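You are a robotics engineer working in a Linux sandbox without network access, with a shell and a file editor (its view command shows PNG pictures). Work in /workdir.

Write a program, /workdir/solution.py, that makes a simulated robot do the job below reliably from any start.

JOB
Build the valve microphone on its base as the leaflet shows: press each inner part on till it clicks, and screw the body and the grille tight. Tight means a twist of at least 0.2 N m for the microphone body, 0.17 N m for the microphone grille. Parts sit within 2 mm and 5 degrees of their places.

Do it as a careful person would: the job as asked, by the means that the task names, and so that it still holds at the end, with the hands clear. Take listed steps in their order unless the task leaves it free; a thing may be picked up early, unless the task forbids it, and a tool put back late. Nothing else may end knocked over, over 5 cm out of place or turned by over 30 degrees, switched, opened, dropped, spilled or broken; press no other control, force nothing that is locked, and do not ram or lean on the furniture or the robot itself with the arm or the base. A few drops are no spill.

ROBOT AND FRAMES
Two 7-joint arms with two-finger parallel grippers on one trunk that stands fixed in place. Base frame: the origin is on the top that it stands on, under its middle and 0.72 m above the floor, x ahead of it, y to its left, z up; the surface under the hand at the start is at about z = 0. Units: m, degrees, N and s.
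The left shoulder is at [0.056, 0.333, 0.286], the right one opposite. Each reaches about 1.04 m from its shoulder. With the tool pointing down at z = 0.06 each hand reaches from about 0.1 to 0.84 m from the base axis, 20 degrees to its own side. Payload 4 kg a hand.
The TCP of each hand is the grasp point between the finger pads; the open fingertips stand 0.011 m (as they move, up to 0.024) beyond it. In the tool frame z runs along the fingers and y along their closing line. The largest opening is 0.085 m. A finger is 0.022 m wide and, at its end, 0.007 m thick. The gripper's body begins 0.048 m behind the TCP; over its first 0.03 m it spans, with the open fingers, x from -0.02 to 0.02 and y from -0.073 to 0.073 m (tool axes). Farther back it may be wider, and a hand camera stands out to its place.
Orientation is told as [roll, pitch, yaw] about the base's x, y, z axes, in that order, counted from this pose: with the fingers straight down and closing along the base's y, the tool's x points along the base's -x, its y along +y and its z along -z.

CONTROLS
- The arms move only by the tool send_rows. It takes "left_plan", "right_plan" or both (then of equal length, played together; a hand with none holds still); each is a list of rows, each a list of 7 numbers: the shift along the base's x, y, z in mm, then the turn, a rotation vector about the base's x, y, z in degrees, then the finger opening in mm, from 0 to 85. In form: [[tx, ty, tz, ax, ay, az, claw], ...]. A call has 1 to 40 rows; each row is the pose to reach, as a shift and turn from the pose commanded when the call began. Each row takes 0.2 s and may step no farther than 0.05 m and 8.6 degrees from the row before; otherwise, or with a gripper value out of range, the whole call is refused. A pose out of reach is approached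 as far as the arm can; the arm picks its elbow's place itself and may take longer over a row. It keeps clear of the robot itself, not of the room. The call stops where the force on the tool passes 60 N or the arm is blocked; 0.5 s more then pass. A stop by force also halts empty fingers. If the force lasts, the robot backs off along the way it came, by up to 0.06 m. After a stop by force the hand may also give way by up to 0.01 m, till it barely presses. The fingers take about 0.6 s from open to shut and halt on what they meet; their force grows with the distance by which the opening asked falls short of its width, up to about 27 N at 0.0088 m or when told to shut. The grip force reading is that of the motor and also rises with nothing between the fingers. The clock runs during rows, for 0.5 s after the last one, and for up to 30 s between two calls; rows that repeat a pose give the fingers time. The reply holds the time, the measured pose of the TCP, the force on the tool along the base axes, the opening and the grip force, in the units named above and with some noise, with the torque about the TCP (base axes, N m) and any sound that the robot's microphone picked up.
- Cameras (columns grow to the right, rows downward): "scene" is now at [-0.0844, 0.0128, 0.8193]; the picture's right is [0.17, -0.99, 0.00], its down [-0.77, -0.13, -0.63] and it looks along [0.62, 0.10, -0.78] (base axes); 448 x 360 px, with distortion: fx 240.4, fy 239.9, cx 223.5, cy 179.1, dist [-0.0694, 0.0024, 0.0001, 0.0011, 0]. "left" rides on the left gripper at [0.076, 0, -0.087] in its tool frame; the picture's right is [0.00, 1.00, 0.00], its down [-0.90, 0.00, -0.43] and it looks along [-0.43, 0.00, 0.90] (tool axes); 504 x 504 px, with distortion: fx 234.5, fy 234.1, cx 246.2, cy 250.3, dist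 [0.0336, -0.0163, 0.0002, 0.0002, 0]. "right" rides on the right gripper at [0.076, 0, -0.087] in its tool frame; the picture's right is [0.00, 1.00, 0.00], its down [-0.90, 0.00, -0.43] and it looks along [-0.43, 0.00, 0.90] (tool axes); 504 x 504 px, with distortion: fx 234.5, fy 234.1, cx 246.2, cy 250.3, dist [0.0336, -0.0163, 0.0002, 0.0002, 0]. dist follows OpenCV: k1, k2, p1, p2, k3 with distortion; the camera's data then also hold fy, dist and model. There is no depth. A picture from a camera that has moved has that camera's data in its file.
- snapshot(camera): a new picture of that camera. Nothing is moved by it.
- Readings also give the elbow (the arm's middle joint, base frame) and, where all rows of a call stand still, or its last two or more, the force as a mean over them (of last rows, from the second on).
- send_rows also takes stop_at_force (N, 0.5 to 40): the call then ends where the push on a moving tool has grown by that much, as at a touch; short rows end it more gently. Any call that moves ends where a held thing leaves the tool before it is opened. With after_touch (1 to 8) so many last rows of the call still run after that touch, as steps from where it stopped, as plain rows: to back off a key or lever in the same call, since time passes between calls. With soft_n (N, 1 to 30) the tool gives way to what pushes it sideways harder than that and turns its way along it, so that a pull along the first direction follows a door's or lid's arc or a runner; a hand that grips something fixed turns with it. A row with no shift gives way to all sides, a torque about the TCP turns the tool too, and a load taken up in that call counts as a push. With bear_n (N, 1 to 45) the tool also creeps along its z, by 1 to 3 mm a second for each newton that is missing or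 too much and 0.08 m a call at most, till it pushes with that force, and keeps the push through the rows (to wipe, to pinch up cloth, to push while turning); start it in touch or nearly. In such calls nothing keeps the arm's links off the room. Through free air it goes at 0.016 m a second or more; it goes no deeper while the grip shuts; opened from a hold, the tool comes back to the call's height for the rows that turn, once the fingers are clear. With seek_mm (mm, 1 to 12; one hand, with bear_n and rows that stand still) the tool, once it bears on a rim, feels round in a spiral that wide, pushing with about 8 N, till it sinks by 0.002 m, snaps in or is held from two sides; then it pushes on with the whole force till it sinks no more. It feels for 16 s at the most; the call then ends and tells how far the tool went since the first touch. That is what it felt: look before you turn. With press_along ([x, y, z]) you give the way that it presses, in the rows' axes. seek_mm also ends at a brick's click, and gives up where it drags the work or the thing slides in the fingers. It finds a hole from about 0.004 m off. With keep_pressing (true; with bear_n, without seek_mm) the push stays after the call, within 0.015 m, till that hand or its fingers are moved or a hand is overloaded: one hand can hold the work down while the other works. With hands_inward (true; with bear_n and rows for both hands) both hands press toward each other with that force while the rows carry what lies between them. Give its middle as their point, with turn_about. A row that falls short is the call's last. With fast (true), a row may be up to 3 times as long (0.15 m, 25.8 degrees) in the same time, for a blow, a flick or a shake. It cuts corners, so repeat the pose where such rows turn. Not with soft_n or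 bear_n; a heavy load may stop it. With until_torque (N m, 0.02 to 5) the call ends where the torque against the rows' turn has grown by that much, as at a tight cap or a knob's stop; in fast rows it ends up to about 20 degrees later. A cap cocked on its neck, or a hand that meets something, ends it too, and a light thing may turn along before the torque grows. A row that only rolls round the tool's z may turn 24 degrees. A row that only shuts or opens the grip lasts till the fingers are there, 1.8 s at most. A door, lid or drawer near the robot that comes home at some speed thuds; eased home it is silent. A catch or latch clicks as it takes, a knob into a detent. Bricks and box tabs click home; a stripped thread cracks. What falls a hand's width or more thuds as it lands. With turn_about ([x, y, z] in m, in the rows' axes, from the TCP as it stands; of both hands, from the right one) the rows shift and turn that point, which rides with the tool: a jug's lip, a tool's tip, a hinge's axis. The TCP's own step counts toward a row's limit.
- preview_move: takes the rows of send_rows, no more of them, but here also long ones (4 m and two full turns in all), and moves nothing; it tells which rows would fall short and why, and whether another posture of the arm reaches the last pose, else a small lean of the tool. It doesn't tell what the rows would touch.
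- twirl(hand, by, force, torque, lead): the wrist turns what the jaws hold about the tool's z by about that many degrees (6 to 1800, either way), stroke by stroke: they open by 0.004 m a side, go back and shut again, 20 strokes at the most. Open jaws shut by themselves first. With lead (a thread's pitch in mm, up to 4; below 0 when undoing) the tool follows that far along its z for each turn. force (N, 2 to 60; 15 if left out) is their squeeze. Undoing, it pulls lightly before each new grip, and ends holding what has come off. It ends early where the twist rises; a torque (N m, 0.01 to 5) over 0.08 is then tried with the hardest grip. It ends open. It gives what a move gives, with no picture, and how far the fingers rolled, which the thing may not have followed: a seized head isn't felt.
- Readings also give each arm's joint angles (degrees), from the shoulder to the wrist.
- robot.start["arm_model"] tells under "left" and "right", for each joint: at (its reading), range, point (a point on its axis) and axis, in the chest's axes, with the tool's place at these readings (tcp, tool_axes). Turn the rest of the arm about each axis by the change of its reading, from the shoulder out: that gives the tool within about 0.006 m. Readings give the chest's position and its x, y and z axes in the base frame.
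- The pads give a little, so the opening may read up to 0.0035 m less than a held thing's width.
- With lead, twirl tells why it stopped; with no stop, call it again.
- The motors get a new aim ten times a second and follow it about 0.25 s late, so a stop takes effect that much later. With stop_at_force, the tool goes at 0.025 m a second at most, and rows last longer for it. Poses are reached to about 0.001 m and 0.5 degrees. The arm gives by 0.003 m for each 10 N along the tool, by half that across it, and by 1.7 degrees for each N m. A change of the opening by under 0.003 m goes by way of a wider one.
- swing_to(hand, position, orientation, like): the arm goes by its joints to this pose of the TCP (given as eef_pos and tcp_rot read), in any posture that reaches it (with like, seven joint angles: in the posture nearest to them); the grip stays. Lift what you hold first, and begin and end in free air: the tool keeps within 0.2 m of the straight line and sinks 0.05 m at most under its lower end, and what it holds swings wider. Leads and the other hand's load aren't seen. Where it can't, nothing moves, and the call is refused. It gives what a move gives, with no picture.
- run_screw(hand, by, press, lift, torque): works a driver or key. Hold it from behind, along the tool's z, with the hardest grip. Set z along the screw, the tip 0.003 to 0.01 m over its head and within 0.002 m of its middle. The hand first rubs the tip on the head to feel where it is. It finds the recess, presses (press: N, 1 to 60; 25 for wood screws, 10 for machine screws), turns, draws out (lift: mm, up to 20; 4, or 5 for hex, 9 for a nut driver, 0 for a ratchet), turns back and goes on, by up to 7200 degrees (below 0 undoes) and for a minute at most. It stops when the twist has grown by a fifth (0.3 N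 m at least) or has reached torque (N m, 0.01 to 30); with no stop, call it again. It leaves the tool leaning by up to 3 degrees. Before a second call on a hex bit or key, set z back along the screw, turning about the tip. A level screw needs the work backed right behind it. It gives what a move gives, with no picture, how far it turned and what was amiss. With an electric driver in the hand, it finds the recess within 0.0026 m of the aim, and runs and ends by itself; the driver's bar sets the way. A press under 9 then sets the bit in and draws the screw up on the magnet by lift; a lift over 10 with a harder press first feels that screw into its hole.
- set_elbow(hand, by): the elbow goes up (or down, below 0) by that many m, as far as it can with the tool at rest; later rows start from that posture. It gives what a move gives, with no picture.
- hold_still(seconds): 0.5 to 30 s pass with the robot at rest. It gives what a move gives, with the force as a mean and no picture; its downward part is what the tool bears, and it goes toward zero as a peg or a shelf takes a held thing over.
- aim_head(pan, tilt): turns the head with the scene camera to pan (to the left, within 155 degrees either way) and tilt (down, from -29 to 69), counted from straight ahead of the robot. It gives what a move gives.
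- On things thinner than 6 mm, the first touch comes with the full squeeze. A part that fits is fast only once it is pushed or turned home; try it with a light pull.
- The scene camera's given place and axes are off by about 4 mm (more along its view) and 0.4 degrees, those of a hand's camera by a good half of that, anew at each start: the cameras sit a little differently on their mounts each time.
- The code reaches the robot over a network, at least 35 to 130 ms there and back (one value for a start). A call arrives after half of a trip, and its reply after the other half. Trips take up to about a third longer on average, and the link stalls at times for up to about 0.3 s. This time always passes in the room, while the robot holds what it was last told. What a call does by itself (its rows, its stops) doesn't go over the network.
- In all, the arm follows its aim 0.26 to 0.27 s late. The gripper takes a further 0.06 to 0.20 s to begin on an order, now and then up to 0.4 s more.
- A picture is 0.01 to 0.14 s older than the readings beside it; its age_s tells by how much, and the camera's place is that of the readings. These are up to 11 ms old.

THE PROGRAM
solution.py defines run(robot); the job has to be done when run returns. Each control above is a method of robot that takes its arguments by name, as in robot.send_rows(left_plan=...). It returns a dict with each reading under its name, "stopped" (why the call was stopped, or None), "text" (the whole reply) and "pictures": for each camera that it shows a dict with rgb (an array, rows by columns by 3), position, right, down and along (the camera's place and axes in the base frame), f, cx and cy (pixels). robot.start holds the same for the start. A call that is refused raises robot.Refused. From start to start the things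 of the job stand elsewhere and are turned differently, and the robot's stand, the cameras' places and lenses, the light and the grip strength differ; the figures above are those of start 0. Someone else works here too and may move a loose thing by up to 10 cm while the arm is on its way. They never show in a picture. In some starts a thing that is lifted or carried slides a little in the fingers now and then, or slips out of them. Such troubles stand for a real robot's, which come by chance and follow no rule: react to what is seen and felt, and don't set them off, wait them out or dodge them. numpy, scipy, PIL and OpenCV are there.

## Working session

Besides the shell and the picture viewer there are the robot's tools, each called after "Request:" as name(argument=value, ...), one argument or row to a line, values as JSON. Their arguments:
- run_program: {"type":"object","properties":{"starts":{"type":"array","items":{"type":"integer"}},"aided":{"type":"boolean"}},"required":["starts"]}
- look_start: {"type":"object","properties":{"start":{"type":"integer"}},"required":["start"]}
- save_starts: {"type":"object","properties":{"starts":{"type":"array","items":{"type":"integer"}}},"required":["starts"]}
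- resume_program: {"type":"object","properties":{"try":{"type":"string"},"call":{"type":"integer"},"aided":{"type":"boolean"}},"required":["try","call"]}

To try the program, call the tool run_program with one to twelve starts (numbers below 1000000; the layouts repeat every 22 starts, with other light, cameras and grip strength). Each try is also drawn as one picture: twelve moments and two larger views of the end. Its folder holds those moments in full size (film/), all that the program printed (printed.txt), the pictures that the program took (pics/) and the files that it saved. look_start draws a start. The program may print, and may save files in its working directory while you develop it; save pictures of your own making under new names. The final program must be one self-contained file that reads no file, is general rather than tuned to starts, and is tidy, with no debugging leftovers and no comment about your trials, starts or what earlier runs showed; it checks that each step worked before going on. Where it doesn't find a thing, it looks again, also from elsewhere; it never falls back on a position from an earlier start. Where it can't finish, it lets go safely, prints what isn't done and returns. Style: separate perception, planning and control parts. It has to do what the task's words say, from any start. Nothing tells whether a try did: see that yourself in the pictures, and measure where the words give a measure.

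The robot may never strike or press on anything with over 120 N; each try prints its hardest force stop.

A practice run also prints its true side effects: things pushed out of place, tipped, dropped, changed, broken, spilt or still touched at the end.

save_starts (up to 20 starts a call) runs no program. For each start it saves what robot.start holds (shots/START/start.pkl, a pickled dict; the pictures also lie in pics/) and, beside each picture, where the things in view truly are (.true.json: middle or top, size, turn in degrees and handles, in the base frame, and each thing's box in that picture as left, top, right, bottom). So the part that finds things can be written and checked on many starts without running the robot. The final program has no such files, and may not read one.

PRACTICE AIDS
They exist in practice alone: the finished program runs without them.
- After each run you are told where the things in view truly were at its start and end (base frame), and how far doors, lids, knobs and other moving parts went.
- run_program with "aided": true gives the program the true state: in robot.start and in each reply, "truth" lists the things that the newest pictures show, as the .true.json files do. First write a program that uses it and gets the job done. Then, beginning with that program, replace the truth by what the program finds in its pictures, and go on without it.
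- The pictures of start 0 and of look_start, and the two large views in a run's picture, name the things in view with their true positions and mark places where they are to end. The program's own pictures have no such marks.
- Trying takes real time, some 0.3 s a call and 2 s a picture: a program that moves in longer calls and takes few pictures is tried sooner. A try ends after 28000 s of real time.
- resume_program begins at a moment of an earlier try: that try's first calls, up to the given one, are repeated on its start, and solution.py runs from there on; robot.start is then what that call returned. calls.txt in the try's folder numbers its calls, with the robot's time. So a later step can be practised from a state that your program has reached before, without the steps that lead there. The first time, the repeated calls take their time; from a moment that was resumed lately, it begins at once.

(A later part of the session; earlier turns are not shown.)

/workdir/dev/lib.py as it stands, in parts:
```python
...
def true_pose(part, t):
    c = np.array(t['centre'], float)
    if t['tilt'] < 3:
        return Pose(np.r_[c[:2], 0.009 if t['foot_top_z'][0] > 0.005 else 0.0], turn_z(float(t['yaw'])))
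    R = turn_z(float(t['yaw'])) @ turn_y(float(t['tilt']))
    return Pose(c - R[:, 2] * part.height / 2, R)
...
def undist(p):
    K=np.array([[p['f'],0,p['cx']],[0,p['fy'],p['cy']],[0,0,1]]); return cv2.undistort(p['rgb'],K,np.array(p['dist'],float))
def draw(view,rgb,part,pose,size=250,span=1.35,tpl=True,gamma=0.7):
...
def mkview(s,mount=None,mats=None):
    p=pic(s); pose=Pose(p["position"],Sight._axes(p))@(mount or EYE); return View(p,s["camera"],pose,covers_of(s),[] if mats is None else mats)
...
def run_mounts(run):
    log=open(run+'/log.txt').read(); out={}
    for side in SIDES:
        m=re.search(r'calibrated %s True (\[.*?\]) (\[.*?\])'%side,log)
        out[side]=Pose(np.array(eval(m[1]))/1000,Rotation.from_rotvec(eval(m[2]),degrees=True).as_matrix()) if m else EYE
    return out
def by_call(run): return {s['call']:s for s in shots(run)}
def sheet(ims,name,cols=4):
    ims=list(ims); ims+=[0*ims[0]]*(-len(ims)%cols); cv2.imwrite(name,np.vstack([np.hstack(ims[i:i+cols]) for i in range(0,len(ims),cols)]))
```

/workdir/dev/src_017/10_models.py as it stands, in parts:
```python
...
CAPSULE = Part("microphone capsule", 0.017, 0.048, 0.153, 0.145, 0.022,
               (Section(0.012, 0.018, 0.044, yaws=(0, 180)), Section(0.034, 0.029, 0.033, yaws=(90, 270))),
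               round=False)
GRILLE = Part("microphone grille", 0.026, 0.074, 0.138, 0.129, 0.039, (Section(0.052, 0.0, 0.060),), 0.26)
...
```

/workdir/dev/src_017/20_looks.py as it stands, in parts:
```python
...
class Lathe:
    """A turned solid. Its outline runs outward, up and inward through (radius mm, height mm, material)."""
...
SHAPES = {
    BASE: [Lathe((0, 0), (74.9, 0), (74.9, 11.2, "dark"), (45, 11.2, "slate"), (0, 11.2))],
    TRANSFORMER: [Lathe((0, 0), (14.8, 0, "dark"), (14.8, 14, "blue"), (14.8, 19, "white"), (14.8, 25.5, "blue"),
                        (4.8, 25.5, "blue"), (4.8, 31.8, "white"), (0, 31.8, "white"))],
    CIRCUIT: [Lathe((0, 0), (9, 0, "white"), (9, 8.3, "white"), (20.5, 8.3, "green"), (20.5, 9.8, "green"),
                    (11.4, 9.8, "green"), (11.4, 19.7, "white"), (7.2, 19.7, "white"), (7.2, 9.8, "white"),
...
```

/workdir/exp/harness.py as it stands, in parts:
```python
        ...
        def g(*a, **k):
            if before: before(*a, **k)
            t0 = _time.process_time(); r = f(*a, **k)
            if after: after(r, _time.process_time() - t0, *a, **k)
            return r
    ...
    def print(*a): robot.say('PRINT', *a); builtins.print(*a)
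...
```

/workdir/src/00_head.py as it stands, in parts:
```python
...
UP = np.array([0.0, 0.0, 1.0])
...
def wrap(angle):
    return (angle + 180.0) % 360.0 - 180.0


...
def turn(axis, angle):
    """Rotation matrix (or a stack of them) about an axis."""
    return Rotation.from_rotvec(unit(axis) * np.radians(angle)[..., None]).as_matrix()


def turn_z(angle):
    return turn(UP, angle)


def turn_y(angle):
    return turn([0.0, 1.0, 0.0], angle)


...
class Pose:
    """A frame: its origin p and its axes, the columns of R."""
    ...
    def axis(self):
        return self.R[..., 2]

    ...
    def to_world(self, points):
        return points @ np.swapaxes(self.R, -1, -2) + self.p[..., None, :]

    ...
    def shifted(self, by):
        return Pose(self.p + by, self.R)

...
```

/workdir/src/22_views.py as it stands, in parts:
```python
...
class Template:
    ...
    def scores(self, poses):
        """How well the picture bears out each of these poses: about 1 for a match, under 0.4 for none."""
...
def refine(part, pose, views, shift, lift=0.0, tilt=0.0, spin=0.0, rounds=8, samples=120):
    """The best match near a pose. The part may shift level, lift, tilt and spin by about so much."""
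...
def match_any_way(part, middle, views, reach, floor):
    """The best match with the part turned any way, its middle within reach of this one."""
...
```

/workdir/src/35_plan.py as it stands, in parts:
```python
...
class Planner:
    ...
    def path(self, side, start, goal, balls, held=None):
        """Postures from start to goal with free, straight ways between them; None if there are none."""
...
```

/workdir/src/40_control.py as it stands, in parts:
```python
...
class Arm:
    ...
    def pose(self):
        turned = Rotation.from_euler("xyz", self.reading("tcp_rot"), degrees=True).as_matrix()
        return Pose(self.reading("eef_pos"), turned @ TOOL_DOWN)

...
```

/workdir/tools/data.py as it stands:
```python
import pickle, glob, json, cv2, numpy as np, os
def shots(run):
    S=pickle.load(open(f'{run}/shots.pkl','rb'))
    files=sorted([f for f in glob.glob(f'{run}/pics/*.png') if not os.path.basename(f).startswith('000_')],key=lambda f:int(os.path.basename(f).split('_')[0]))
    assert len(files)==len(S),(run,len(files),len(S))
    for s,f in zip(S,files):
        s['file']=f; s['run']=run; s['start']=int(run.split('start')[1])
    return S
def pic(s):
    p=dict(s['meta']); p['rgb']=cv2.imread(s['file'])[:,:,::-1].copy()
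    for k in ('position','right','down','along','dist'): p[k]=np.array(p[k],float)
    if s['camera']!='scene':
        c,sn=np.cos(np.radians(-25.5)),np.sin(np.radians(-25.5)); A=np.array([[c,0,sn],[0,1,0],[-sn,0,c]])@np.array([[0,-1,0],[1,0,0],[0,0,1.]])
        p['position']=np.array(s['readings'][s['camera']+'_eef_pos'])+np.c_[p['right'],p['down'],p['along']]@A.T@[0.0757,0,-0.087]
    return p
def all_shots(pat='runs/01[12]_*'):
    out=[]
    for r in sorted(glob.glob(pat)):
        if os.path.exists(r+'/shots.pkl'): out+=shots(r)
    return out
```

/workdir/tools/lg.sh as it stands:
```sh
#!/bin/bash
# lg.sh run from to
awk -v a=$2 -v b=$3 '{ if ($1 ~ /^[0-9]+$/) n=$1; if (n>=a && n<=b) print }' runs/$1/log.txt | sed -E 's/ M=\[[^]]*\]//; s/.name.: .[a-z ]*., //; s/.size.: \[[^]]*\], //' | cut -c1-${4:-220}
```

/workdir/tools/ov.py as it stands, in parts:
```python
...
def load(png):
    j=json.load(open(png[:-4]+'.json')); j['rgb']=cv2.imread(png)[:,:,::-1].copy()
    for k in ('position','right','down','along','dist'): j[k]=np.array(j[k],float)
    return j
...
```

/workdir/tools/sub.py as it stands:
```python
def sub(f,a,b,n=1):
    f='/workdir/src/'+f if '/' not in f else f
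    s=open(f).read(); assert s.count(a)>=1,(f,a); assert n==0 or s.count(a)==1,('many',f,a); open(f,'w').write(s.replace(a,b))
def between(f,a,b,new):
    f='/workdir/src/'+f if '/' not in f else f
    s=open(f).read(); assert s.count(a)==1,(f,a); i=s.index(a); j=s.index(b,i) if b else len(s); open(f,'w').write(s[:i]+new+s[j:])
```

```bash
cd /workdir; python3 tools/events.py 'runs/018_*' | cut -c1-230
```

```text
===== runs/018_start115
  252 # LOSE mount {'centre': [0.535, 0.206, 0.011], 'yaw': -13.0, 'tilt': 0, 
  271 mount 271 t=659.9 swing_to l   o=0.01 q=[27,24,-1,88,0,68,3] ['heard: thud','stopped (left hand): the held thing left the tool']
  271 # PRINT Trying again: the capsule mount slipped out of the fingers.
  271 # LOSE mount {'centre': [0.535, 0.206, 0.011], 'yaw': -13.0, 'tilt': 0, 
  327 capsule 327 t=751.8  l 6x[0.0,0.0,0.0,0.0,0.0,0.0,2.0] {'bear_n': 18,'seek_mm': 4} o=0.0121 q=[27,27,0,93,0,60,3] ['the left tool went since the first touch: [-0.0011,0.0008,-0.0062]','heard: snap','stopped in row 6 (left ha
  375 # PRINT The microphone is built.
  375 # cpu 87.1
  tops 0.2 0.5 -0.1 -0.1 0.2 0.1 -0.6 -0.2
===== runs/018_start116
  55 transformer 55 t=165.5  l 6x[0.0,0.0,0.0,0.0,0.0,0.0,20.0] {'bear_n': 18,'seek_mm': 4} o=0.0298 q=[20,49,0,78,0,53,-5] ['the left tool went since the first touch: [-0.0008,0.0001,-0.0069]','heard: snap','stopped in row 6 (lef
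  137 # LOSE damper {'centre': [0.734, 0.063, 0.008], 'yaw': -98.0, 'tilt': 0, 
  294 # settle capsule True [1.13, 1.14] err=[-3.3, -6.9, 7.0] tilt 90/0
  296 # settle capsule True [1.1, 1.15, 0.89] err=[-3.4, -6.6, 6.9] tilt 90/0
  299 # settle capsule True [1.0] err=[-3.3, -7.0, 6.9] tilt 90/0
  301 # settle capsule True [1.05] err=[-3.7, -7.5, 6.9] tilt 90/0
  306 capsule 306 t=733.2 swing_to r   o=0.0011 q=[59,39,-2,62,2,51,0] ['heard: thud','stopped (right hand): the held thing left the tool']
  306 # PRINT Trying again: the microphone capsule slipped out of the fingers.
  306 # LOSE capsule {'centre': [0.36, 0.15, 0.024], 'yaw': -120.0, 'tilt': 0, 
  335 # LOSE capsule {'centre': [0.474, 0.237, 0.007], 'yaw': 20.0, 'tilt': 92, 
  362 # LOSE capsule {'centre': [0.42, 0.181, 0.007], 'yaw': 40.0, 'tilt': 92, 
  373 # PRINT Trying again: no hand can take the microphone capsule.
  381 # PRINT Trying again: no hand can take the microphone capsule.
  387 # settle capsule True [1.17, 1.12] err=[-2.0, 0.4, 0.5] tilt 91/92
  405 # LOSE capsule {'centre': [0.421, 0.181, 0.007], 'yaw': -31.0, 'tilt': 92, 
  433 # LOSE capsule {'centre': [0.425, 0.087, 0.007], 'yaw': 4.0, 'tilt': 92, 
  444 # PRINT Trying again: no hand can take the microphone capsule.
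  451 # settle capsule False [1.04, 1.04, 0.37] err=[0.8, -0.4, 0.0] tilt 91/92
  451 # LOSE capsule {'centre': [0.42, 0.09, 0.007], 'yaw': -44.0, 'tilt': 92, 
  461 # PRINT Trying again: no hand can take the microphone capsule.
  468 # settle capsule False [1.0, 1.07, 0.38] err=[0.7, 0.0, 0.3] tilt 92/92
  468 # LOSE capsule {'centre': [0.42, 0.09, 0.007], 'yaw': -44.0, 'tilt': 92, 
  478 # settle capsule False [1.01, 1.04, 0.39] err=[1.3, -0.7, 0.2] tilt 91/92
  478 # LOSE capsule {'centre': [0.42, 0.09, 0.007], 'yaw': -44.0, 'tilt': 92, 
  488 # settle capsule False [1.04, 1.04, 0.39] err=[-0.2, 0.6, -0.3] tilt 90/92
  488 # LOSE capsule {'centre': [0.42, 0.09, 0.007], 'yaw': -44.0, 'tilt': 92, 
  515 # LOSE capsule {'centre': [0.42, 0.09, 0.007], 'yaw': -44.0, 'tilt': 92, 
  543 # LOSE capsule {'centre': [0.39, 0.15, 0.007], 'yaw': -32.0, 'tilt': 92, 
  571 # LOSE capsule {'centre': [0.42, 0.178, 0.007], 'yaw': 54.0, 'tilt': 92, 
  599 # LOSE capsule {'centre': [0.39, 0.18, 0.007], 'yaw': 29.0, 'tilt': 92, 
  619 # PRINT Trying again: the microphone capsule slipped out of the fingers.
  619 # LOSE capsule {'centre': [0.389, 0.211, 0.007], 'yaw': -24.0, 'tilt': 92, 
  619 # PRINT Giving up: the microphone capsule could not be mounted.
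  620 capsule 620 t=1448.3 swing_to l   o=0.085 q=[-74,8,2,82,0,85,0] ['stopped (right hand): the held thing left the tool']
  620 # PRINT While clearing up: the left arm was stopped: stopped (right hand): the held thing left the tool; the commanded pose is now the measured one.
  623 # PRINT Not mounted: microphone capsule, microphone grille.
  623 # cpu 312.9
  tops 0.1 0.4 -0.4 -0.1 0.3 0.4
===== runs/018_start118
  73 # LOSE transformer {'centre': [0.861, 0.087, 0.026], 'yaw': 48.0, 'tilt': 0, 
  417 # PRINT The microphone is built.
  417 # cpu 97.4
  tops 0.2 0.4 -0.3 0.1 0.2 0.3 -0.6 -0.2
===== runs/018_start119
  192 # held damper err=[-0.1, 0.4, -1.0] tilt 0/2
  321 # held grille err=[0.1, -0.5, 5.4] tilt 0/0
  343 # PRINT The microphone is built.
  343 # cpu 73.1
  tops 0.1 0.6 -0.1 0.0 0.2 0.3 -0.5 -0.3
===== runs/018_start120
  24 #   hint valve 0.56 refuted err=[-106.5, -77.5, -16.4] tilt 90/0
  90 board 90 t=242.1  l 6x[0.0,0.0,0.0,0.0,0.0,0.0,13.0] {'bear_n': 18,'seek_mm': 4} o=0.0227 q=[11,44,0,83,0,52,5] ['the left tool went since the first touch: [-0.0016,0.0002,-0.0037]','heard: snap','stopped in row 6 (left hand)
  398 # PRINT The microphone is built.
  398 # cpu 105.6
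  tops -0.1 0.2 -0.2 -0.1 0.3 0.2 -0.5 -0.2
===== runs/018_start121
  177 # held damper err=[-0.8, -0.8, -0.6] tilt 0/2
  195 #   hint body 0.69 refuted err=[10.7, 19.3, -29.1] tilt 90/0
  259 mount 259 t=626.1  l 6x[0.0,0.0,0.0,0.0,0.0,0.0,9.0] {'bear_n': 18,'seek_mm': 4} o=0.0189 q=[46,37,-1,80,1,63,-2] ['the left tool went since the first touch: [-0.0001,0.0009,-0.0033]','heard: snap','stopped in row 6 (left ha
  336 # PRINT The microphone is built.
  336 # cpu 92.3
  tops 0.1 0.2 -0.4 0.0 0.3 0.2 -0.8 -0.4
===== runs/018_start123
  52 # LOSE transformer {'centre': [0.273, 0.116, 0.017], 'yaw': 177.0, 'tilt': 0, 
  57 #   hint transformer 0.58 refuted err=[-32.4, 17.6, -0.5] tilt 0/0
  367 # PRINT The microphone is built.
  367 # cpu 134.7
  tops 0.2 0.3 -0.3 -0.1 0.3 0.3 -0.6 -0.2
===== runs/018_start124
  25 #   hint body 0.54 refuted err=[-22.7, -23.1, -31.9] tilt 90/0
  79 transformer 79 t=213.6  l 6x[0.0,0.0,0.0,0.0,0.0,0.0,20.0] {'bear_n': 18,'seek_mm': 4} o=0.0294 q=[6,43,0,93,0,44,-6] ['the left tool went since the first touch: [-0.0005,0.0006,-0.0083]','heard: snap','stopped in row 6 (left
  336 # PRINT The microphone is built.
  336 # cpu 81.3
  tops 0.2 0.4 -0.4 0.0 0.2 0.3 -0.5 -0.1
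===== runs/018_start126
  26 #   hint transformer 0.64 refuted err=[21.3, -2.0, 8.2] tilt 51/90
  73 # LOSE transformer {'centre': [0.157, -0.081, 0.015], 'yaw': -140.0, 'tilt': 90, 
  364 # PRINT The microphone is built.
  364 # cpu 97.9
  tops 0.2 0.4 -0.1 0.1 0.4 0.3 -0.5 -0.3
===== runs/018_start134
  13 #   hint board 0.56 refuted err=[-75.5, 436.3, 4.0] tilt 12/0
  13 #   hint capsule 0.53 refuted err=[16.2, -207.8, -6.2] tilt 90/0
  22 #   hint board 0.58 refuted err=[-85.1, 423.6, 5.2] tilt 18/0
  22 #   hint board 0.55 refuted err=[-77.2, 425.0, 4.4] tilt 10/0
  31 #   hint grille 0.71 refuted err=[-245.8, -128.9, -0.0] tilt 0/0
  57 transformer 57 t=206.6  r 6x[0.0,0.0,0.0,0.0,0.0,0.0,20.0] {'bear_n': 18,'seek_mm': 4} o=0.0297 q=[24,49,0,79,0,53,6] ['the right tool went since the first touch: [-0.0017,-0.0007,-0.0085]','heard: snap','stopped in row 6 (ri
  173 # held damper err=[0.4, 0.0, -1.4] tilt 0/3
  242 # held mount err=[0.2, -0.1, -0.1] tilt 0/2
  259 # settle capsule True [1.13, 1.15] err=[-4.7, -5.5, 6.8] tilt 90/0
  274 # held capsule err=[-0.3, 0.3, 4.2] tilt 0/0
  347 # PRINT The microphone is built.
  347 # cpu 148.4
  tops -0.1 0.3 -0.4 0.0 0.2 0.4 -0.6 -0.4
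===== runs/018_start135
  341 # LOSE mount {'centre': [0.342, -0.111, 0.011], 'yaw': -12.0, 'tilt': 0, 
  398 # LOSE capsule {'centre': [0.379, -0.23, 0.007], 'yaw': 156.0, 'tilt': 92, 
  424 # LOSE capsule {'centre': [0.379, -0.23, 0.007], 'yaw': 156.0, 'tilt': 92, 
  453 # LOSE capsule {'centre': [0.479, -0.179, 0.007], 'yaw': 87.0, 'tilt': 92, 
  458 #   hint capsule 0.53 FOUND err=[5.4, -5.0, 2.3] tilt 90/92?
  463 # settle capsule True [1.18, 1.16] err=[3.3, -3.9, 0.0] tilt 90/92
  482 # LOSE capsule {'centre': [0.45, -0.181, 0.007], 'yaw': 108.0, 'tilt': 92, 
  495 # settle capsule True [1.19, 1.16] err=[3.6, -2.7, 0.4] tilt 91/92
  514 # LOSE capsule {'centre': [0.42, -0.179, 0.007], 'yaw': 117.0, 'tilt': 92, 
  519 #   hint capsule 0.86 FOUND err=[4.6, -3.9, 2.9] tilt 90/92
  523 # settle capsule True [1.17, 1.21] err=[2.6, -2.8, 0.3] tilt 91/92
  542 # LOSE capsule {'centre': [0.359, -0.179, 0.007], 'yaw': 118.0, 'tilt': 92, 
  547 #   hint capsule 0.82 FOUND err=[4.2, -3.3, 2.7] tilt 90/92
  571 # LOSE capsule {'centre': [0.36, -0.18, 0.007], 'yaw': 118.0, 'tilt': 92, 
  571 # PRINT Trying again: the microphone capsule could not be taken from above.
  613 # LOSE capsule {'centre': [0.391, -0.239, 0.007], 'yaw': 100.0, 'tilt': 92, 
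  618 #   hint capsule 0.83 FOUND err=[5.1, -3.3, 2.6] tilt 90/92
  622 # settle capsule True [1.17, 1.24] err=[2.5, -2.0, 0.1] tilt 91/92
  641 # LOSE capsule {'centre': [0.36, -0.18, 0.007], 'yaw': 126.0, 'tilt': 92, 
  646 #   hint capsule 0.8 FOUND err=[4.6, -3.7, 2.9] tilt 90/92
  650 # settle capsule True [1.19, 1.21] err=[3.8, -3.1, -0.1] tilt 91/92
  670 # LOSE capsule {'centre': [0.36, -0.179, 0.007], 'yaw': 120.0, 'tilt': 92, 
  685 # settle capsule True [1.18, 1.12] err=[0.2, 5.8, 0.1] tilt 91/92
  705 # LOSE capsule {'centre': [0.391, -0.241, 0.007], 'yaw': 112.0, 'tilt': 92, 
  710 #   hint capsule 0.82 FOUND err=[5.1, -3.4, 2.3] tilt 90/92
  714 # settle capsule True [1.2, 1.22] err=[3.4, -2.3, 0.1] tilt 91/92
  733 # LOSE capsule {'centre': [0.359, -0.181, 0.007], 'yaw': 116.0, 'tilt': 92, 
  738 #   hint capsule 0.79 FOUND err=[4.1, -3.8, 2.5] tilt 90/92
  742 # settle capsule True [1.18, 1.21] err=[3.1, -3.0, 0.5] tilt 91/92
  762 # LOSE capsule {'centre': [0.361, -0.179, 0.007], 'yaw': 120.0, 'tilt': 92, 
  784 # settle capsule True [1.17, 1.12] err=[2.8, -3.0, 0.1] tilt 91/92
  787 # PRINT Trying again: no hand can take the microphone capsule.
  792 # settle capsule True [1.19, 1.14] err=[2.9, -3.0, 0.2] tilt 91/92
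  795 # settle capsule True [1.15, 1.14, 1.08] err=[0.2, 2.3, -0.1] tilt 90/92
  795 # PRINT Trying again: no hand can take the microphone capsule.
  800 # settle capsule True [1.15, 1.04] err=[2.0, 6.7, 0.1] tilt 90/92
  803 # PRINT Trying again: no hand can take the microphone capsule.
  808 # settle capsule True [1.15, 1.12] err=[3.1, -2.6, 0.2] tilt 90/92
  828 # LOSE capsule {'centre': [0.391, -0.241, 0.007], 'yaw': 108.0, 'tilt': 92, 
  833 #   hint capsule 0.79 FOUND err=[5.9, -5.1, 2.7] tilt 90/92
  837 # settle capsule True [1.17, 1.22] err=[2.6, -3.6, 0.1] tilt 90/92
  856 # LOSE capsule {'centre': [0.361, -0.178, 0.007], 'yaw': 109.0, 'tilt': 92, 
  861 #   hint capsule 0.85 FOUND err=[4.2, -3.7, 2.7] tilt 90/92
  865 # settle capsule True [1.2, 1.21] err=[2.7, -2.8, -0.2] tilt 90/92
  868 # PRINT Trying again: no hand can take the microphone capsule.
  893 # LOSE capsule {'centre': [0.359, -0.18, 0.007], 'yaw': 117.0, 'tilt': 92, 
  894 # Traceback (most recent call last):
  894 # cpu 425.9
  tops 0.1 0.5 -0.3 0.1 0.1 0.1
```

```bash
cd /workdir; cat > dev/t22.py <<'E'
exec(open('/workdir/dev/lib.py').read())
ims=[]
for run,calls in (('runs/018_start116',(292,294,296,385,387,451)),('runs/018_start135',(461,463,521,523,683,685)),('runs/018_start134',(257,259))):
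    S=by_call(run); M=run_mounts(run)
    for k in calls:
        if k not in S: print('no',k); continue
        s=S[k]; v=mkview(s,M[s['camera']]); t=s['all_truth'][CAPSULE.name]; tp=true_pose(CAPSULE,t); rgb=undist(pic(s))
        ims.append(draw(v,rgb,CAPSULE,tp,tpl=False,size=280,span=1.5))
sheet(ims,'dev/x.png',5)
E
python3 dev/t22.py; tools/lg.sh 018_start116 286 297 150 | grep -v swing_to;  tools/lg.sh 018_start135 368 399 170 | grep -v swing_to
```

```text
no 385
no 461
286 t=684.8  r 17x[0.8,-0.5,-22.6,0.0,0.0,0.0,2.0] {'stop_at_force': 2.0} p=[0.3597,0.1497,0.0492] r=[0.1,0.1,-119.9] F=[0.1,0.1,0.6] o=0.0123 q=[58,5
287 t=685.9  r 9x[0.1,-0.0,-11.0,0.0,0.0,0.0,2.0] {'stop_at_force': 2.0} p=[0.3597,0.1497,0.0492] r=[0.1,0.1,-119.9] F=[-0.7,-0.7,1.0] o=0.0123 q=[58,
288 t=687.5  r 3x[0.0,0.0,0.0,0.0,0.0,0.0,36.0]  p=[0.3597,0.1497,0.0491] r=[0.1,0.1,-119.9] F=[-0.4,-0.4,-0.1] o=0.036 q=[58,50,0,79,0,51,2] 
289 t=689.1  r 5x[-0.2,-0.1,80.0,0.0,0.0,0.0,36.0]  p=[0.3602,0.1492,0.1292] r=[0.2,0.1,-119.9] F=[0.0,0.6,0.8] o=0.036 q=[58,44,0,75,0,61,2] 
291 t=692.3  r 3x[0.0,0.0,0.0,0.0,0.0,0.0,85.0]  p=[0.4387,0.0855,0.1102] r=[0.2,0.0,-122.2] F=[1.4,0.1,0.1] o=0.0851 q=[47,44,0,77,0,58,10] 
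292 snapshot right look microphone capsule
294 snapshot right look microphone capsule
# settle capsule True [1.13, 1.14] err=[-3.3, -6.9, 7.0] tilt 90/0
296 snapshot right look microphone capsule
# settle capsule True [1.1, 1.15, 0.89] err=[-3.4, -6.6, 6.9] tilt 90/0
# grasp ('right', 4.5, 0.012, 0.036, 'slant 70', [0.42, 0.18, 0.0], 0.0) 0.1s
368 t=899.2  r 3x[0.0,0.0,0.0,0.0,0.0,0.0,0.0]  p=[0.1896,0.1276,0.1978] r=[0.0,-0.1,-104.9] F=[0.5,0.0,0.4] o=0.0 q=[73,28,-2,90,1,62,0] 
369 t=900.3  r 2x[-0.4,-0.0,-5.7,0.1,-0.0,0.0,0.0]  p=[0.1895,0.1265,0.1915] r=[0.0,-0.1,-104.9] F=[-0.9,0.2,0.9] o=0.0 q=[73,29,-2,91,1,61,0] 
370 t=903.0  r 11x[-0.3,1.1,-19.4,0.0,0.0,0.0,0.0] {'stop_at_force': 3.0} p=[0.1881,0.1281,0.1772] r=[0.0,-0.1,-104.9] F=[0.0,-0.1,1.0] o=0.0 q=[73,30,-2,92,1,59,0] ['sto
371 t=904.1  r 4x[1.1,-0.5,-5.1,0.0,0.0,0.0,0.0] {'stop_at_force': 3.0} p=[0.1881,0.1281,0.1772] r=[0.0,-0.1,-104.9] F=[-0.4,-0.7,0.5] o=0.0 q=[73,30,-2,92,1,59,0] ['stop
372 t=905.1  r 2x[1.1,-0.5,29.9,0.1,-0.0,0.0,0.0]  p=[0.1902,0.1283,0.2063] r=[0.0,0.1,-104.9] F=[-0.2,-0.6,0.3] o=0.0 q=[72,28,-2,89,1,63,0] 
# TOP mount 0.1
# ====== microphone capsule {'centre': [0.143, -0.347, 0.024], 'yaw': 100.0, 'tilt': 0, 'foot_top_z': [0.0, 0.048]}
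375 t=912.6  r 3x[0.0,0.0,0.0,0.0,0.0,0.0,85.0]  p=[0.1853,-0.352,0.1257] r=[16.8,-19.0,125.6] F=[0.3,0.8,0.6] o=0.0853 q=[-10,17,2,137,-1,51,-40] 
376 snapshot right look microphone capsule
378 snapshot right look microphone capsule
# settle capsule True [1.0, 1.04] err=[-0.3, 0.2, -0.0] tilt 0/0
# grasp ('right', 5.8, 0.034, 0.058, 'slant 45', [0.36, -0.24, 0.0], 0.0) 1.1s
380 t=924.7  r 3x[0.0,0.0,0.0,0.0,0.0,0.0,58.0]  p=[0.2158,-0.335,0.0962] r=[0.0,-44.9,-170.7] F=[-0.2,0.8,0.8] o=0.058 q=[5,39,0,121,4,65,2] 
381 snapshot right pre microphone capsule
# settle capsule True [0.95] err=[-0.6, 0.2, -0.0] tilt 0/0
382 t=926.7  r 3x[-28.3,-2.5,-27.6,-0.0,0.1,2.3,58.0]  p=[0.1881,-0.3386,0.0694] r=[0.0,-45.1,-168.4] F=[-0.4,-0.6,0.1] o=0.058 q=[6,42,0,126,5,56,1] 
383 snapshot right pre microphone capsule
# settle capsule True [0.87] err=[-0.7, 0.2, -0.0] tilt 0/0
384 t=929.7  r 8x[-17.4,-2.4,-18.0,0.0,0.0,0.0,58.0] {'stop_at_force': 3.0} p=[0.1702,-0.3409,0.0513] r=[0.0,-45.1,-168.4] F=[1.1,0.3,-0.1] o=0.058 q=[6,45,0,130,5,50,1] 
385 t=931.4  r 5x[-10.7,-2.4,-11.4,0.0,0.0,0.0,58.0] {'stop_at_force': 3.0} p=[0.1599,-0.343,0.039] r=[0.0,-45.1,-168.4] F=[0.0,-0.7,0.5] o=0.058 q=[6,47,0,132,6,46,1] 
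386 t=933.0  r 3x[0.0,0.0,0.0,0.0,0.0,0.0,24.0]  p=[0.16,-0.343,0.039] r=[0.0,-45.1,-168.4] F=[0.3,-0.2,1.0] o=0.034 q=[6,47,0,132,6,46,1] 
387 t=934.5  r 4x[0.0,0.0,30.0,0.0,0.0,0.0,24.0]  p=[0.1595,-0.3419,0.0704] r=[0.0,-45.1,-168.4] F=[0.7,0.1,-0.1] o=0.0335 q=[6,41,0,132,5,52,1] 
391 t=941.4  r 2x[-0.1,0.1,-15.8,-0.2,-0.2,0.2,24.0]  p=[0.3764,-0.2351,0.0519] r=[0.4,-45.0,-165.0] F=[0.5,-0.2,0.4] o=0.0335 q=[16,57,-1,84,0,84,-1] 
392 t=944.3  r 15x[1.0,-0.2,-20.9,0.0,0.0,0.0,24.0] {'stop_at_force': 2.0} p=[0.378,-0.2349,0.0401] r=[0.4,-45.0,-165.0] F=[0.6,-0.1,0.3] o=0.0335 q=[16,58,-1,84,0,83,-1]
393 t=945.5  r 8x[-0.6,-0.4,-9.1,0.0,0.0,0.0,24.0] {'stop_at_force': 2.0} p=[0.3781,-0.235,0.0401] r=[0.4,-45.0,-165.0] F=[0.5,-0.2,-0.5] o=0.0335 q=[16,58,-1,84,0,83,-1]
394 t=947.2  r 3x[0.0,0.0,0.0,0.0,0.0,0.0,58.0]  p=[0.3781,-0.235,0.0401] r=[0.4,-45.0,-165.0] F=[0.5,0.1,-0.3] o=0.0574 q=[16,58,-1,84,0,83,-1] 
395 t=948.8  r 5x[54.5,15.2,56.6,0.0,0.0,0.0,58.0]  p=[0.431,-0.2201,0.0955] r=[0.4,-45.0,-165.0] F=[-0.7,0.0,0.6] o=0.0574 q=[16,58,-1,70,0,97,-1] 
397 t=953.5  r 3x[0.0,0.0,0.0,0.0,0.0,0.0,85.0]  p=[0.4007,-0.225,0.1255] r=[16.7,-18.7,153.9] F=[0.0,-0.4,0.9] o=0.0852 q=[18,37,1,95,-1,72,-40] 
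398 snapshot right look microphone capsule
# LOSE capsule {'centre': [0.379, -0.23, 0.007], 'yaw': 156.0, 'tilt': 92, 'foot_top_z': [-0.001, 0.015]}
# searched 1.7s missing ['capsule'] hints [('capsule', 1.24)] unsearched 412
```

View /workdir/dev/x.png

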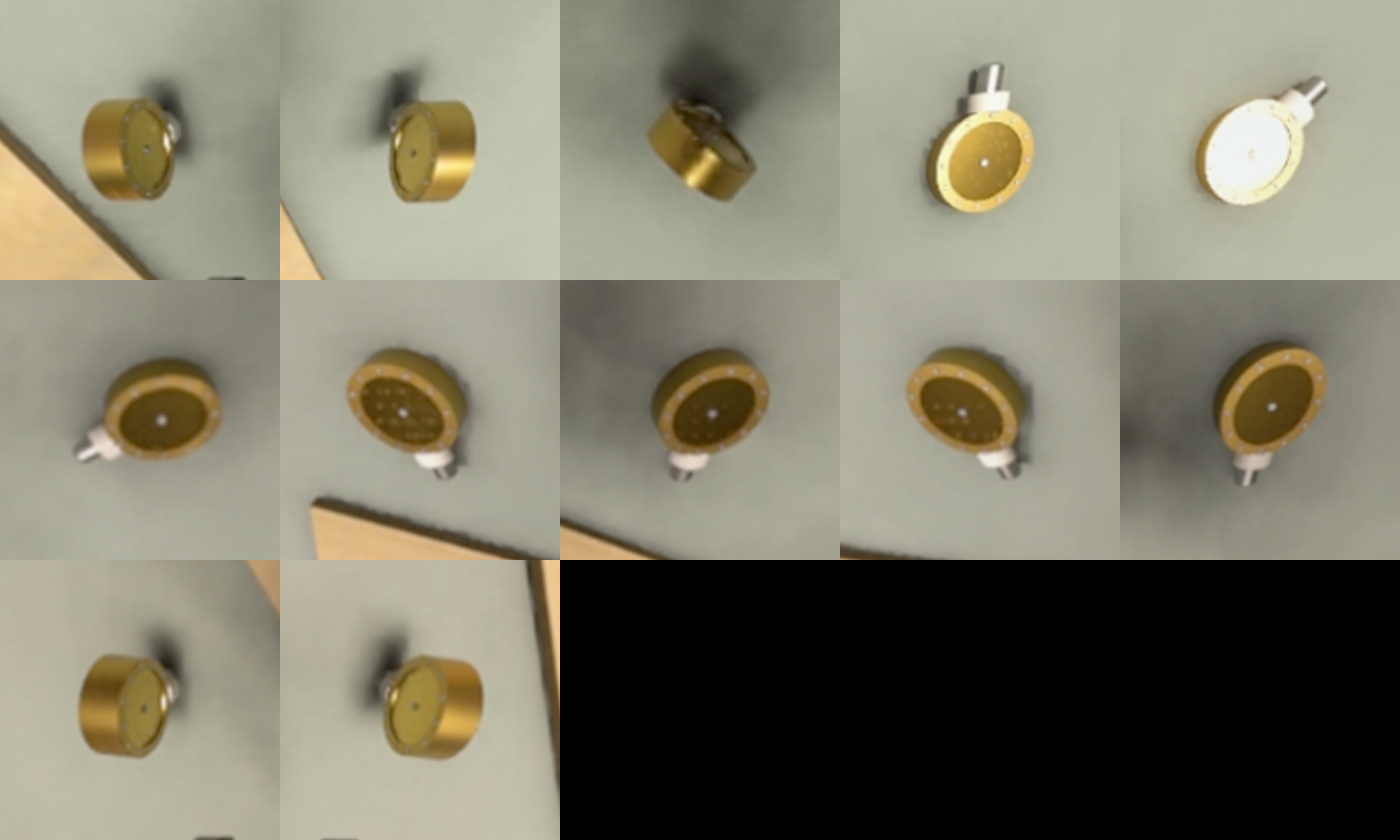

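```bash
cd /workdir; grep -h "# grasp" runs/018_start116/log.txt runs/018_start135/log.txt | grep -v "slant 0'" | cut -c1-100; tools/lg.sh 018_start116 612 620 200; cat > dev/t23.py <<'E'
exec(open('/workdir/dev/lib.py').read())
# groups of close views of the capsule
G=[]
for run in sorted(glob.glob('runs/01[78]_*')):
    if not os.path.exists(run+'/shots.pkl'): continue
    M=run_mounts(run); cur=[]
    for s in shots(run):
        t=s['all_truth'].get(CAPSULE.name)
        if s['tag']=='look microphone capsule' and (not cur or t==cur[0]['all_truth'][CAPSULE.name]) and len(cur)<3: cur.append(s)
        else:
            if len(cur)>1: G.append((run,M,cur))
            cur=[s] if s['tag']=='look microphone capsule' else []
pickle.dump(G,open('dev/caps.pkl','wb'))
print(len(G),[ (g[0][-3:],g[2][0]['call'],g[2][0]['all_truth'][CAPSULE.name]['tilt']) for g in G])
E
python3 dev/t23.py
```

```text
# grasp ('left', 3.7, 0.029, 0.053, 'slant 15', [0.69, 0.3, 0.0], 0.0) 0.1s
# grasp ('right', 4.5, 0.012, 0.036, 'slant 70', [0.42, 0.18, 0.0], 0.0) 0.1s
# grasp ('right', 7.3, 0.034, 0.058, 'slant 85', [0.41, 0.19, 0.0], 55.0) 0.1s
# grasp ('right', 4.8, 0.034, 0.058, 'slant 90', [0.43, 0.2, 0.01], 90.0) 0.1s
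# grasp None 0.1s
# grasp None 0.1s
# grasp ('right', 4.7, 0.034, 0.058, 'slant 85', [0.41, 0.11, 0.0], 55.0) 0.1s
# grasp ('right', 4.3, 0.034, 0.058, 'slant 90', [0.44, 0.11, 0.01], 90.0) 0.1s
# grasp None 0.1s
# grasp None 0.1s
# grasp ('right', 4.3, 0.034, 0.058, 'slant 90', [0.4, 0.17, 0.01], 90.0) 0.2s
# grasp ('right', 5.0, 0.034, 0.058, 'slant 85', [0.41, 0.19, 0.0], 55.0) 0.2s
# grasp ('right', 5.5, 0.034, 0.058, 'slant 85', [0.38, 0.2, 0.0], 55.0) 0.1s
# grasp ('right', 4.5, 0.034, 0.058, 'slant 90', [0.4, 0.23, 0.01], 90.0) 0.2s
# grasp ('right', 3.9, 0.034, 0.058, 'slant 90', [0.4, 0.23, 0.01], 90.0) 0.2s
# grasp ('left', 4.4, 0.03, 0.054, 'slant 70', [0.45, -0.24, 0.0], 0.0) 0.2s
# grasp ('right', 1.7, 0.021, 0.045, 'slant 15', [0.33, 0.27, 0.0], 0.0) 1.2s
# grasp ('right', 4.3, 0.029, 0.053, 'slant 15', [0.33, 0.27, 0.0], 0.0) 2.9s
# grasp ('right', 7.0, 0.041, 0.065, 'slant 45', [0.36, -0.18, 0.0], 0.0) 1.4s
# grasp ('right', 5.8, 0.034, 0.058, 'slant 45', [0.36, -0.24, 0.0], 0.0) 1.1s
# grasp ('right', 4.9, 0.034, 0.058, 'slant 85', [0.46, -0.18, 0.0], 55.0) 0.2s
# grasp ('right', 4.3, 0.034, 0.058, 'slant 90', [0.43, -0.19, 0.01], 90.0) 0.1s
# grasp ('right', 4.4, 0.034, 0.058, 'slant 90', [0.4, -0.19, 0.01], 90.0) 0.2s
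# grasp ('right', 4.3, 0.034, 0.058, 'slant 90', [0.34, -0.19, 0.01], 90.0) 0.2s
# grasp ('right', 4.4, 0.034, 0.058, 'slant 90', [0.34, -0.19, 0.01], 90.0) 0.2s
# grasp ('right', 4.2, 0.034, 0.058, 'slant 90', [0.37, -0.25, 0.01], 90.0) 0.2s
# grasp ('right', 4.4, 0.034, 0.058, 'slant 90', [0.34, -0.19, 0.01], 90.0) 0.2s
# grasp ('right', 4.6, 0.034, 0.058, 'slant 90', [0.34, -0.19, 0.01], 90.0) 0.2s
# grasp ('right', 4.3, 0.034, 0.058, 'slant 90', [0.37, -0.25, 0.01], 90.0) 0.2s
# grasp ('right', 4.5, 0.034, 0.058, 'slant 90', [0.34, -0.19, 0.01], 90.0) 0.2s
# grasp ('right', 4.5, 0.034, 0.058, 'slant 90', [0.34, -0.19, 0.01], 90.0) 0.2s
# grasp ('right', 4.2, 0.034, 0.058, 'slant 90', [0.37, -0.25, 0.01], 90.0) 0.2s
# grasp None 0.2s
# grasp None 0.2s
# grasp None 0.2s
# grasp ('right', 4.5, 0.034, 0.058, 'slant 90', [0.34, -0.19, 0.01], 90.0) 0.2s
# grasp ('right', 4.6, 0.034, 0.058, 'slant 90', [0.34, -0.19, 0.01], 90.0) 0.1s
# grasp None 0.1s
# grasp ('right', 4.4, 0.034, 0.058, 'slant 90', [0.37, -0.25, 0.01], 90.0) 0.2s
612 t=1438.3  r 3x[0.0,0.0,0.0,0.0,0.0,0.0,58.0]  p=[0.3874,0.2034,0.1057] r=[-0.7,0.0,-112.6] F=[0.0,0.6,0.4] o=0.0583 q=[58,53,-1,60,0,67,9] 
613 snapshot right pre microphone capsule
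# settle capsule True [0.97] err=[0.0, -0.8, -0.0] tilt 90/92
614 t=1440.1  r 3x[-0.8,0.2,-46.6,-0.1,-0.4,-0.0,58.0]  p=[0.3865,0.2034,0.0592] r=[-0.2,0.1,-112.6] F=[0.6,-0.7,0.5] o=0.0583 q=[58,56,-1,62,0,61,9] 
615 snapshot right pre microphone capsule
# settle capsule True [0.84] err=[0.4, -1.0, -0.0] tilt 90/92
616 t=1442.8  r 7x[-0.0,0.3,-20.8,0.0,0.0,0.0,58.0] {'stop_at_force': 3.0} p=[0.3866,0.2041,0.0384] r=[-0.2,0.1,-112.6] F=[0.4,0.0,0.0] o=0.0583 q=[58,58,-1,63,0,59,9] 
617 t=1444.4  r 5x[-0.2,-0.4,-12.8,0.0,0.0,0.0,58.0] {'stop_at_force': 3.0} p=[0.3867,0.2035,0.0252] r=[-0.2,0.1,-112.6] F=[-0.7,0.4,-0.2] o=0.0583 q=[58,59,-1,64,1,58,9] 
618 t=1446.0  r 3x[0.0,0.0,0.0,0.0,0.0,0.0,24.0]  p=[0.3868,0.2036,0.0255] r=[-0.2,0.1,-112.5] F=[1.5,-0.8,0.7] o=0.0341 q=[58,59,-1,64,1,58,9] 
619 t=1447.4  r 4x[0.0,0.0,30.0,0.0,0.0,0.0,24.0]  p=[0.3861,0.2037,0.0554] r=[-0.2,0.1,-112.5] F=[-0.1,0.1,0.3] o=0.0246 q=[58,56,-1,63,1,61,9] 
# PRINT Trying again: the microphone capsule slipped out of the fingers.
# LOSE capsule {'centre': [0.389, 0.211, 0.007], 'yaw': -24.0, 'tilt': 92, 'foot_top_z': [-0.001, 0.015]}
# PRINT Giving up: the microphone capsule could not be mounted.
620 t=1448.3 swing_to l   p=[0.1633,0.7161,0.3944] r=[0.0,5.2,-105.0] F=[-0.3,-0.1,0.0] o=0.085 q=[-74,8,2,82,0,85,0] ['stopped (right hand): the held thing left the tool']
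# PRINT While clearing up: the left arm was stopped: stopped (right hand): the held thing left the tool; the commanded pose is now the measured one.
59 [('100', 288, 0), ('103', 318, 0), ('105', 326, 0), ('107', 307, 0), ('108', 338, 0), ('109', 254, 0), ('110', 492, 0), ('111', 276, 0), ('114', 325, 0), ('t95', 294, 0), ('115', 307, 0), ('116', 267, 0), ('116', 292, 0), ('116', 313, 92), ('116', 342, 92), ('116', 369, 92), ('116', 375, 92), ('116', 384, 92), ('116', 412, 92), ('116', 440, 92), ('116', 447, 92), ('116', 457, 92), ('116', 464, 92), ('116', 474, 92), ('116', 484, 92), ('116', 494, 92), ('116', 522, 92), ('116', 550, 92), ('116', 578, 92), ('116', 606, 92), ('118', 349, 0), ('119', 276, 0), ('120', 280, 0), ('120', 306, 0), ('121', 270, 0), ('123', 277, 0), ('124', 271, 0), ('126', 299, 0), ('134', 257, 0), ('135', 376, 0), ('135', 402, 92), ('135', 431, 92), ('135', 460, 92), ('135', 492, 92), ('135', 521, 92), ('135', 549, 92), ('135', 591, 92), ('135', 620, 92), ('135', 648, 92), ('135', 683, 92), ('135', 712, 92), ('135', 740, 92), ('135', 782, 92), ('135', 790, 92), ('135', 798, 92), ('135', 806, 92), ('135', 835, 92), ('135', 863, 92), ('135', 871, 92)]
```

```bash
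cd /workdir; python3 - <<'E'
import sys; sys.path.insert(0,'tools')
from sub import *
between('20_looks.py','    CAPSULE: [Lathe(','    GRILLE: [Lathe','''    CAPSULE: [Lathe((0, 0), (4.5, 0, "steel"), (4.5, 8, "steel"), (7, 8, "white"), (7, 14.5, "white"),
                    (0, 14.5, "white")),
              Lathe((0, -6), (16.8, -6, "brass"), (16.8, 6, "brass"), (0, 6, "brass"),
                    at=Pose(0.031 * UP, turn([1.0, 0.0, 0.0], 90.0)))],
''')
E
cat > dev/t24.py <<'E'
exec(open('/workdir/dev/lib.py').read())
G=pickle.load(open('dev/caps.pkl','rb')); ims=[]
flat=[g for g in G if g[2][0]['all_truth'][CAPSULE.name]['tilt']>45][::4]
D=[]
for run,M,ss in flat:
    V=[mkview(s,M[s['camera']]) for s in ss]; t=ss[0]['all_truth'][CAPSULE.name]; c=np.array(t['centre'])
    m=match_any_way(CAPSULE,c+[0.002,0.002,0],V,0.005,0.0); D.append((V,m))
    print(run[-3:],ss[0]['call'],m.scores,(m.middle-c)*1000,'tilt %.0f'%m.pose.tilt,'flat %.2f'%m.pose.R[2,1],'head %.1f'%np.degrees(np.arctan2(m.pose.axis[1],m.pose.axis[0])),t['yaw'])
    ims.append(draw(V[-1],undist(pic(ss[-1])),CAPSULE,m.pose,size=350,span=1.2))
sheet(ims[:8],'dev/x.png',4)
def model(rp=4.5,z0=0,zc=8,rc=7,zt=14.5,R=16.8,h=6,zd=31):
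    return [Lathe((0,z0),(rp,z0,"steel"),(rp,zc,"steel"),(rc,zc,"white"),(rc,zt,"white"),(0,zt,"white")),Lathe((0,-h),(R,-h,"brass"),(R,h,"brass"),(0,h,"brass"),at=Pose(zd/1000*UP,turn([1.,0,0],90.)))]
for k,vals in dict(rp=(3.5,4,4.5,5),z0=(-1,0,1),zc=(7,8,9),rc=(6,6.5,7,7.5),R=(16.5,16.8,17.1),h=(5.5,6,6.5)).items():
    out=[]
    for x in vals:
        SHAPES[CAPSULE]=model(**{k:x}); out.append(np.mean([refine(CAPSULE,m.pose,V,0.0005,0.0005,1,1).scores.mean() for V,m in D]))
    print(k,vals,np.array(out).round(3).tolist())
E
python3 dev/t24.py
```

```text
116 313 [1.23 1.03 1.09] [-0.06 -0.69  0.27] tilt 90 flat 1.00 head -67.9 20.0
116 384 [1.18 1.1  0.83] [-1.36 -0.3   0.39] tilt 90 flat 1.00 head -117.8 -31.0
116 457 [1.   0.99 0.41] [0.3  0.04 0.18] tilt 91 flat 1.00 head -133.2 -44.0
116 494 [1.02 0.94 0.44] [ 0.06  0.28 -0.09] tilt 90 flat 1.00 head -129.5 -44.0
116 606 [0.95 1.11 0.99] [ 0.38 -0.87 -0.13] tilt 90 flat 1.00 head -117.7 -24.0
135 492 [1.18 1.09 0.98] [ 0.42  0.63 -0.13] tilt 90 flat 1.00 head 23.4 117.0
135 620 [1.15 1.26 1.07] [ 0.38 -0.05  0.02] tilt 91 flat 1.00 head 36.6 126.0
135 740 [1.18 1.16 1.02] [ 0.19 -0.12 -0.07] tilt 90 flat 1.00 head 29.4 120.0
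135 806 [1.1  1.09 1.06] [0.71 0.62 0.18] tilt 90 flat 1.00 head 18.2 108.0
rp (3.5, 4, 4.5, 5) [1.024, 1.026, 1.024, 1.02]
z0 (-1, 0, 1) [1.019, 1.024, 1.036]
zc (7, 8, 9) [1.001, 1.024, 1.043]
rc (6, 6.5, 7, 7.5) [1.04, 1.033, 1.024, 1.016]
R (16.5, 16.8, 17.1) [0.986, 1.024, 1.02]
h (5.5, 6, 6.5) [1.015, 1.024, 1.017]
```

View /workdir/dev/x.png

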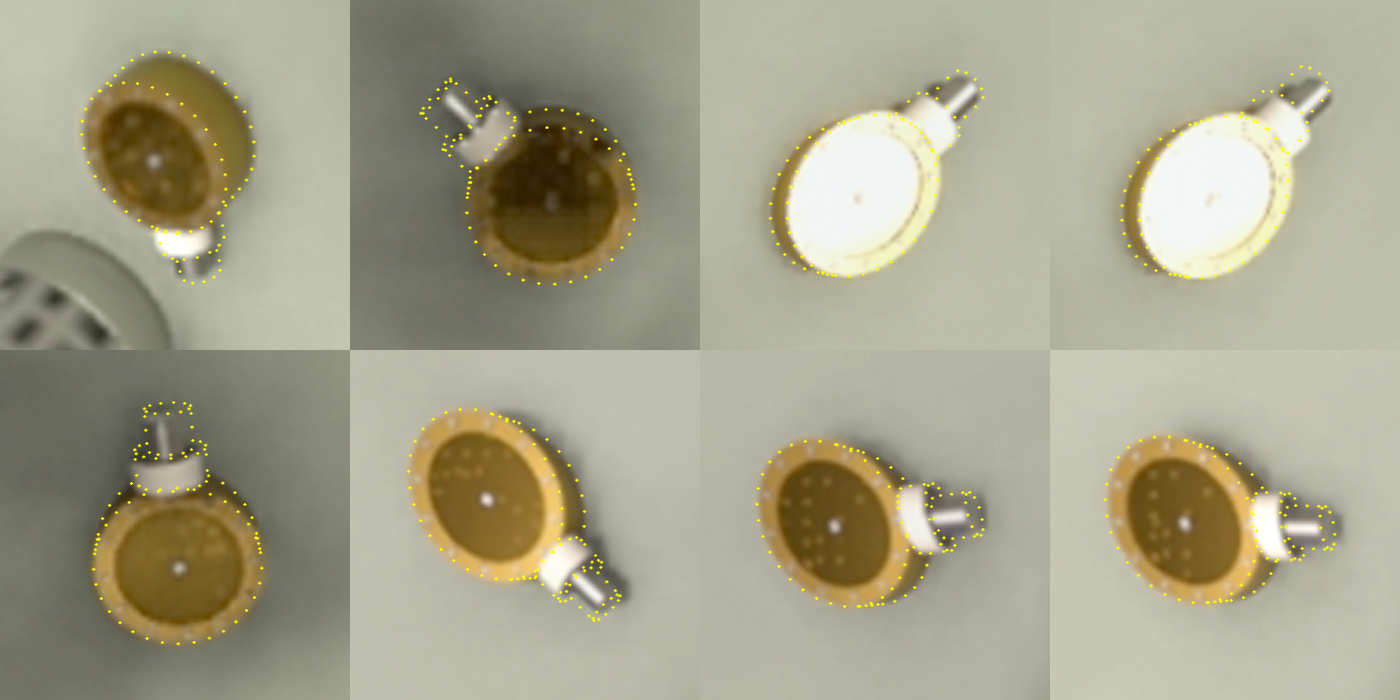

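```bash
cd /workdir; cat > dev/t25.py <<'E'
exec(open('/workdir/dev/lib.py').read())
G=pickle.load(open('dev/caps.pkl','rb'))
flat=[g for g in G if g[2][0]['all_truth'][CAPSULE.name]['tilt']>45][::2]
D=[]
for run,M,ss in flat:
    V=[mkview(s,M[s['camera']]) for s in ss]; t=ss[0]['all_truth'][CAPSULE.name]; c=np.array(t['centre'])
    R=turn_z(t['yaw']-90.)@turn_y(90.)@turn_z(90.); D.append((V,Pose(c-R[:,2]*.024,R),t['yaw']-90.))
def model(rp=4,z0=0.5,zc=10,rc=6.5,zt=14.5,R=16.9,h=6,rd=0,pin="steel"):
    disc=[(0,-h),(R,-h,"brass"),(R,h,"brass"),(0,h,"brass")] if not rd else [(0,-h),(rd,-h),(R,-h,"brass"),(R,h,"brass"),(rd,h,"brass"),(0,h)]
    return [Lathe((0,z0),(rp,z0,pin),(rp,zc,pin),(rc,zc,"white"),(rc,zt,"white"),(0,zt,"white")),Lathe(*disc,at=Pose(.031*UP,turn([1.,0,0],90.)))]
rng=np.random.default_rng(0)
for kw in ({},dict(zc=9),dict(zc=10.6),dict(rc=6),dict(rc=7),dict(rp=3.5),dict(rp=4.5),dict(rd=13),dict(z0=0),dict(pin='slate'),dict(pin='anode')):
    SHAPES[CAPSULE]=model(**kw); sc=[]; er=[]
    for i,(V,p,hd) in enumerate(D):
        p=Pose(p.p,turn_z(6.0*(-1)**i)@p.R); p=p.shifted(D[i][1].to_world(np.array([[0,0,.031]]))[0]-p.to_world(np.array([[0,0,.031]]))[0])
        m=refine(CAPSULE,refine(CAPSULE,p,V,0.0015,0.0015,6,9).pose,V,0.001,0.001,3,4.5); sc.append([m.scores.mean(),m.scores.min()]); er.append(wrap(np.degrees(np.arctan2(m.pose.axis[1],m.pose.axis[0]))-hd))
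    print(kw,np.mean(sc,0),np.min(sc,0),'rms %.1f max %.1f'%(np.sqrt(np.mean(np.square(er))),np.abs(er).max()))
E
python3 dev/t25.py
```

```text
{} [1.05 0.89] [0.83 0.43] rms 1.2 max 2.8
{'zc': 9} [1.07 0.92] [0.86 0.46] rms 0.8 max 2.3
{'zc': 10.6} [1.03 0.89] [0.82 0.42] rms 1.6 max 4.4
{'rc': 6} [1.04 0.88] [0.83 0.44] rms 1.1 max 2.2
{'rc': 7} [1.04 0.9 ] [0.83 0.42] rms 1.2 max 2.4
{'rp': 3.5} [1.04 0.89] [0.82 0.43] rms 1.4 max 2.7
{'rp': 4.5} [1.04 0.9 ] [0.83 0.43] rms 1.3 max 3.0
{'rd': 13} [1.04 0.92] [0.89 0.59] rms 1.4 max 3.4
{'z0': 0} [1.04 0.89] [0.82 0.42] rms 1.3 max 3.0
{'pin': 'slate'} [1.01 0.87] [0.8  0.42] rms 1.2 max 2.7
{'pin': 'anode'} [1.02 0.87] [0.81 0.44] rms 1.1 max 2.3
```

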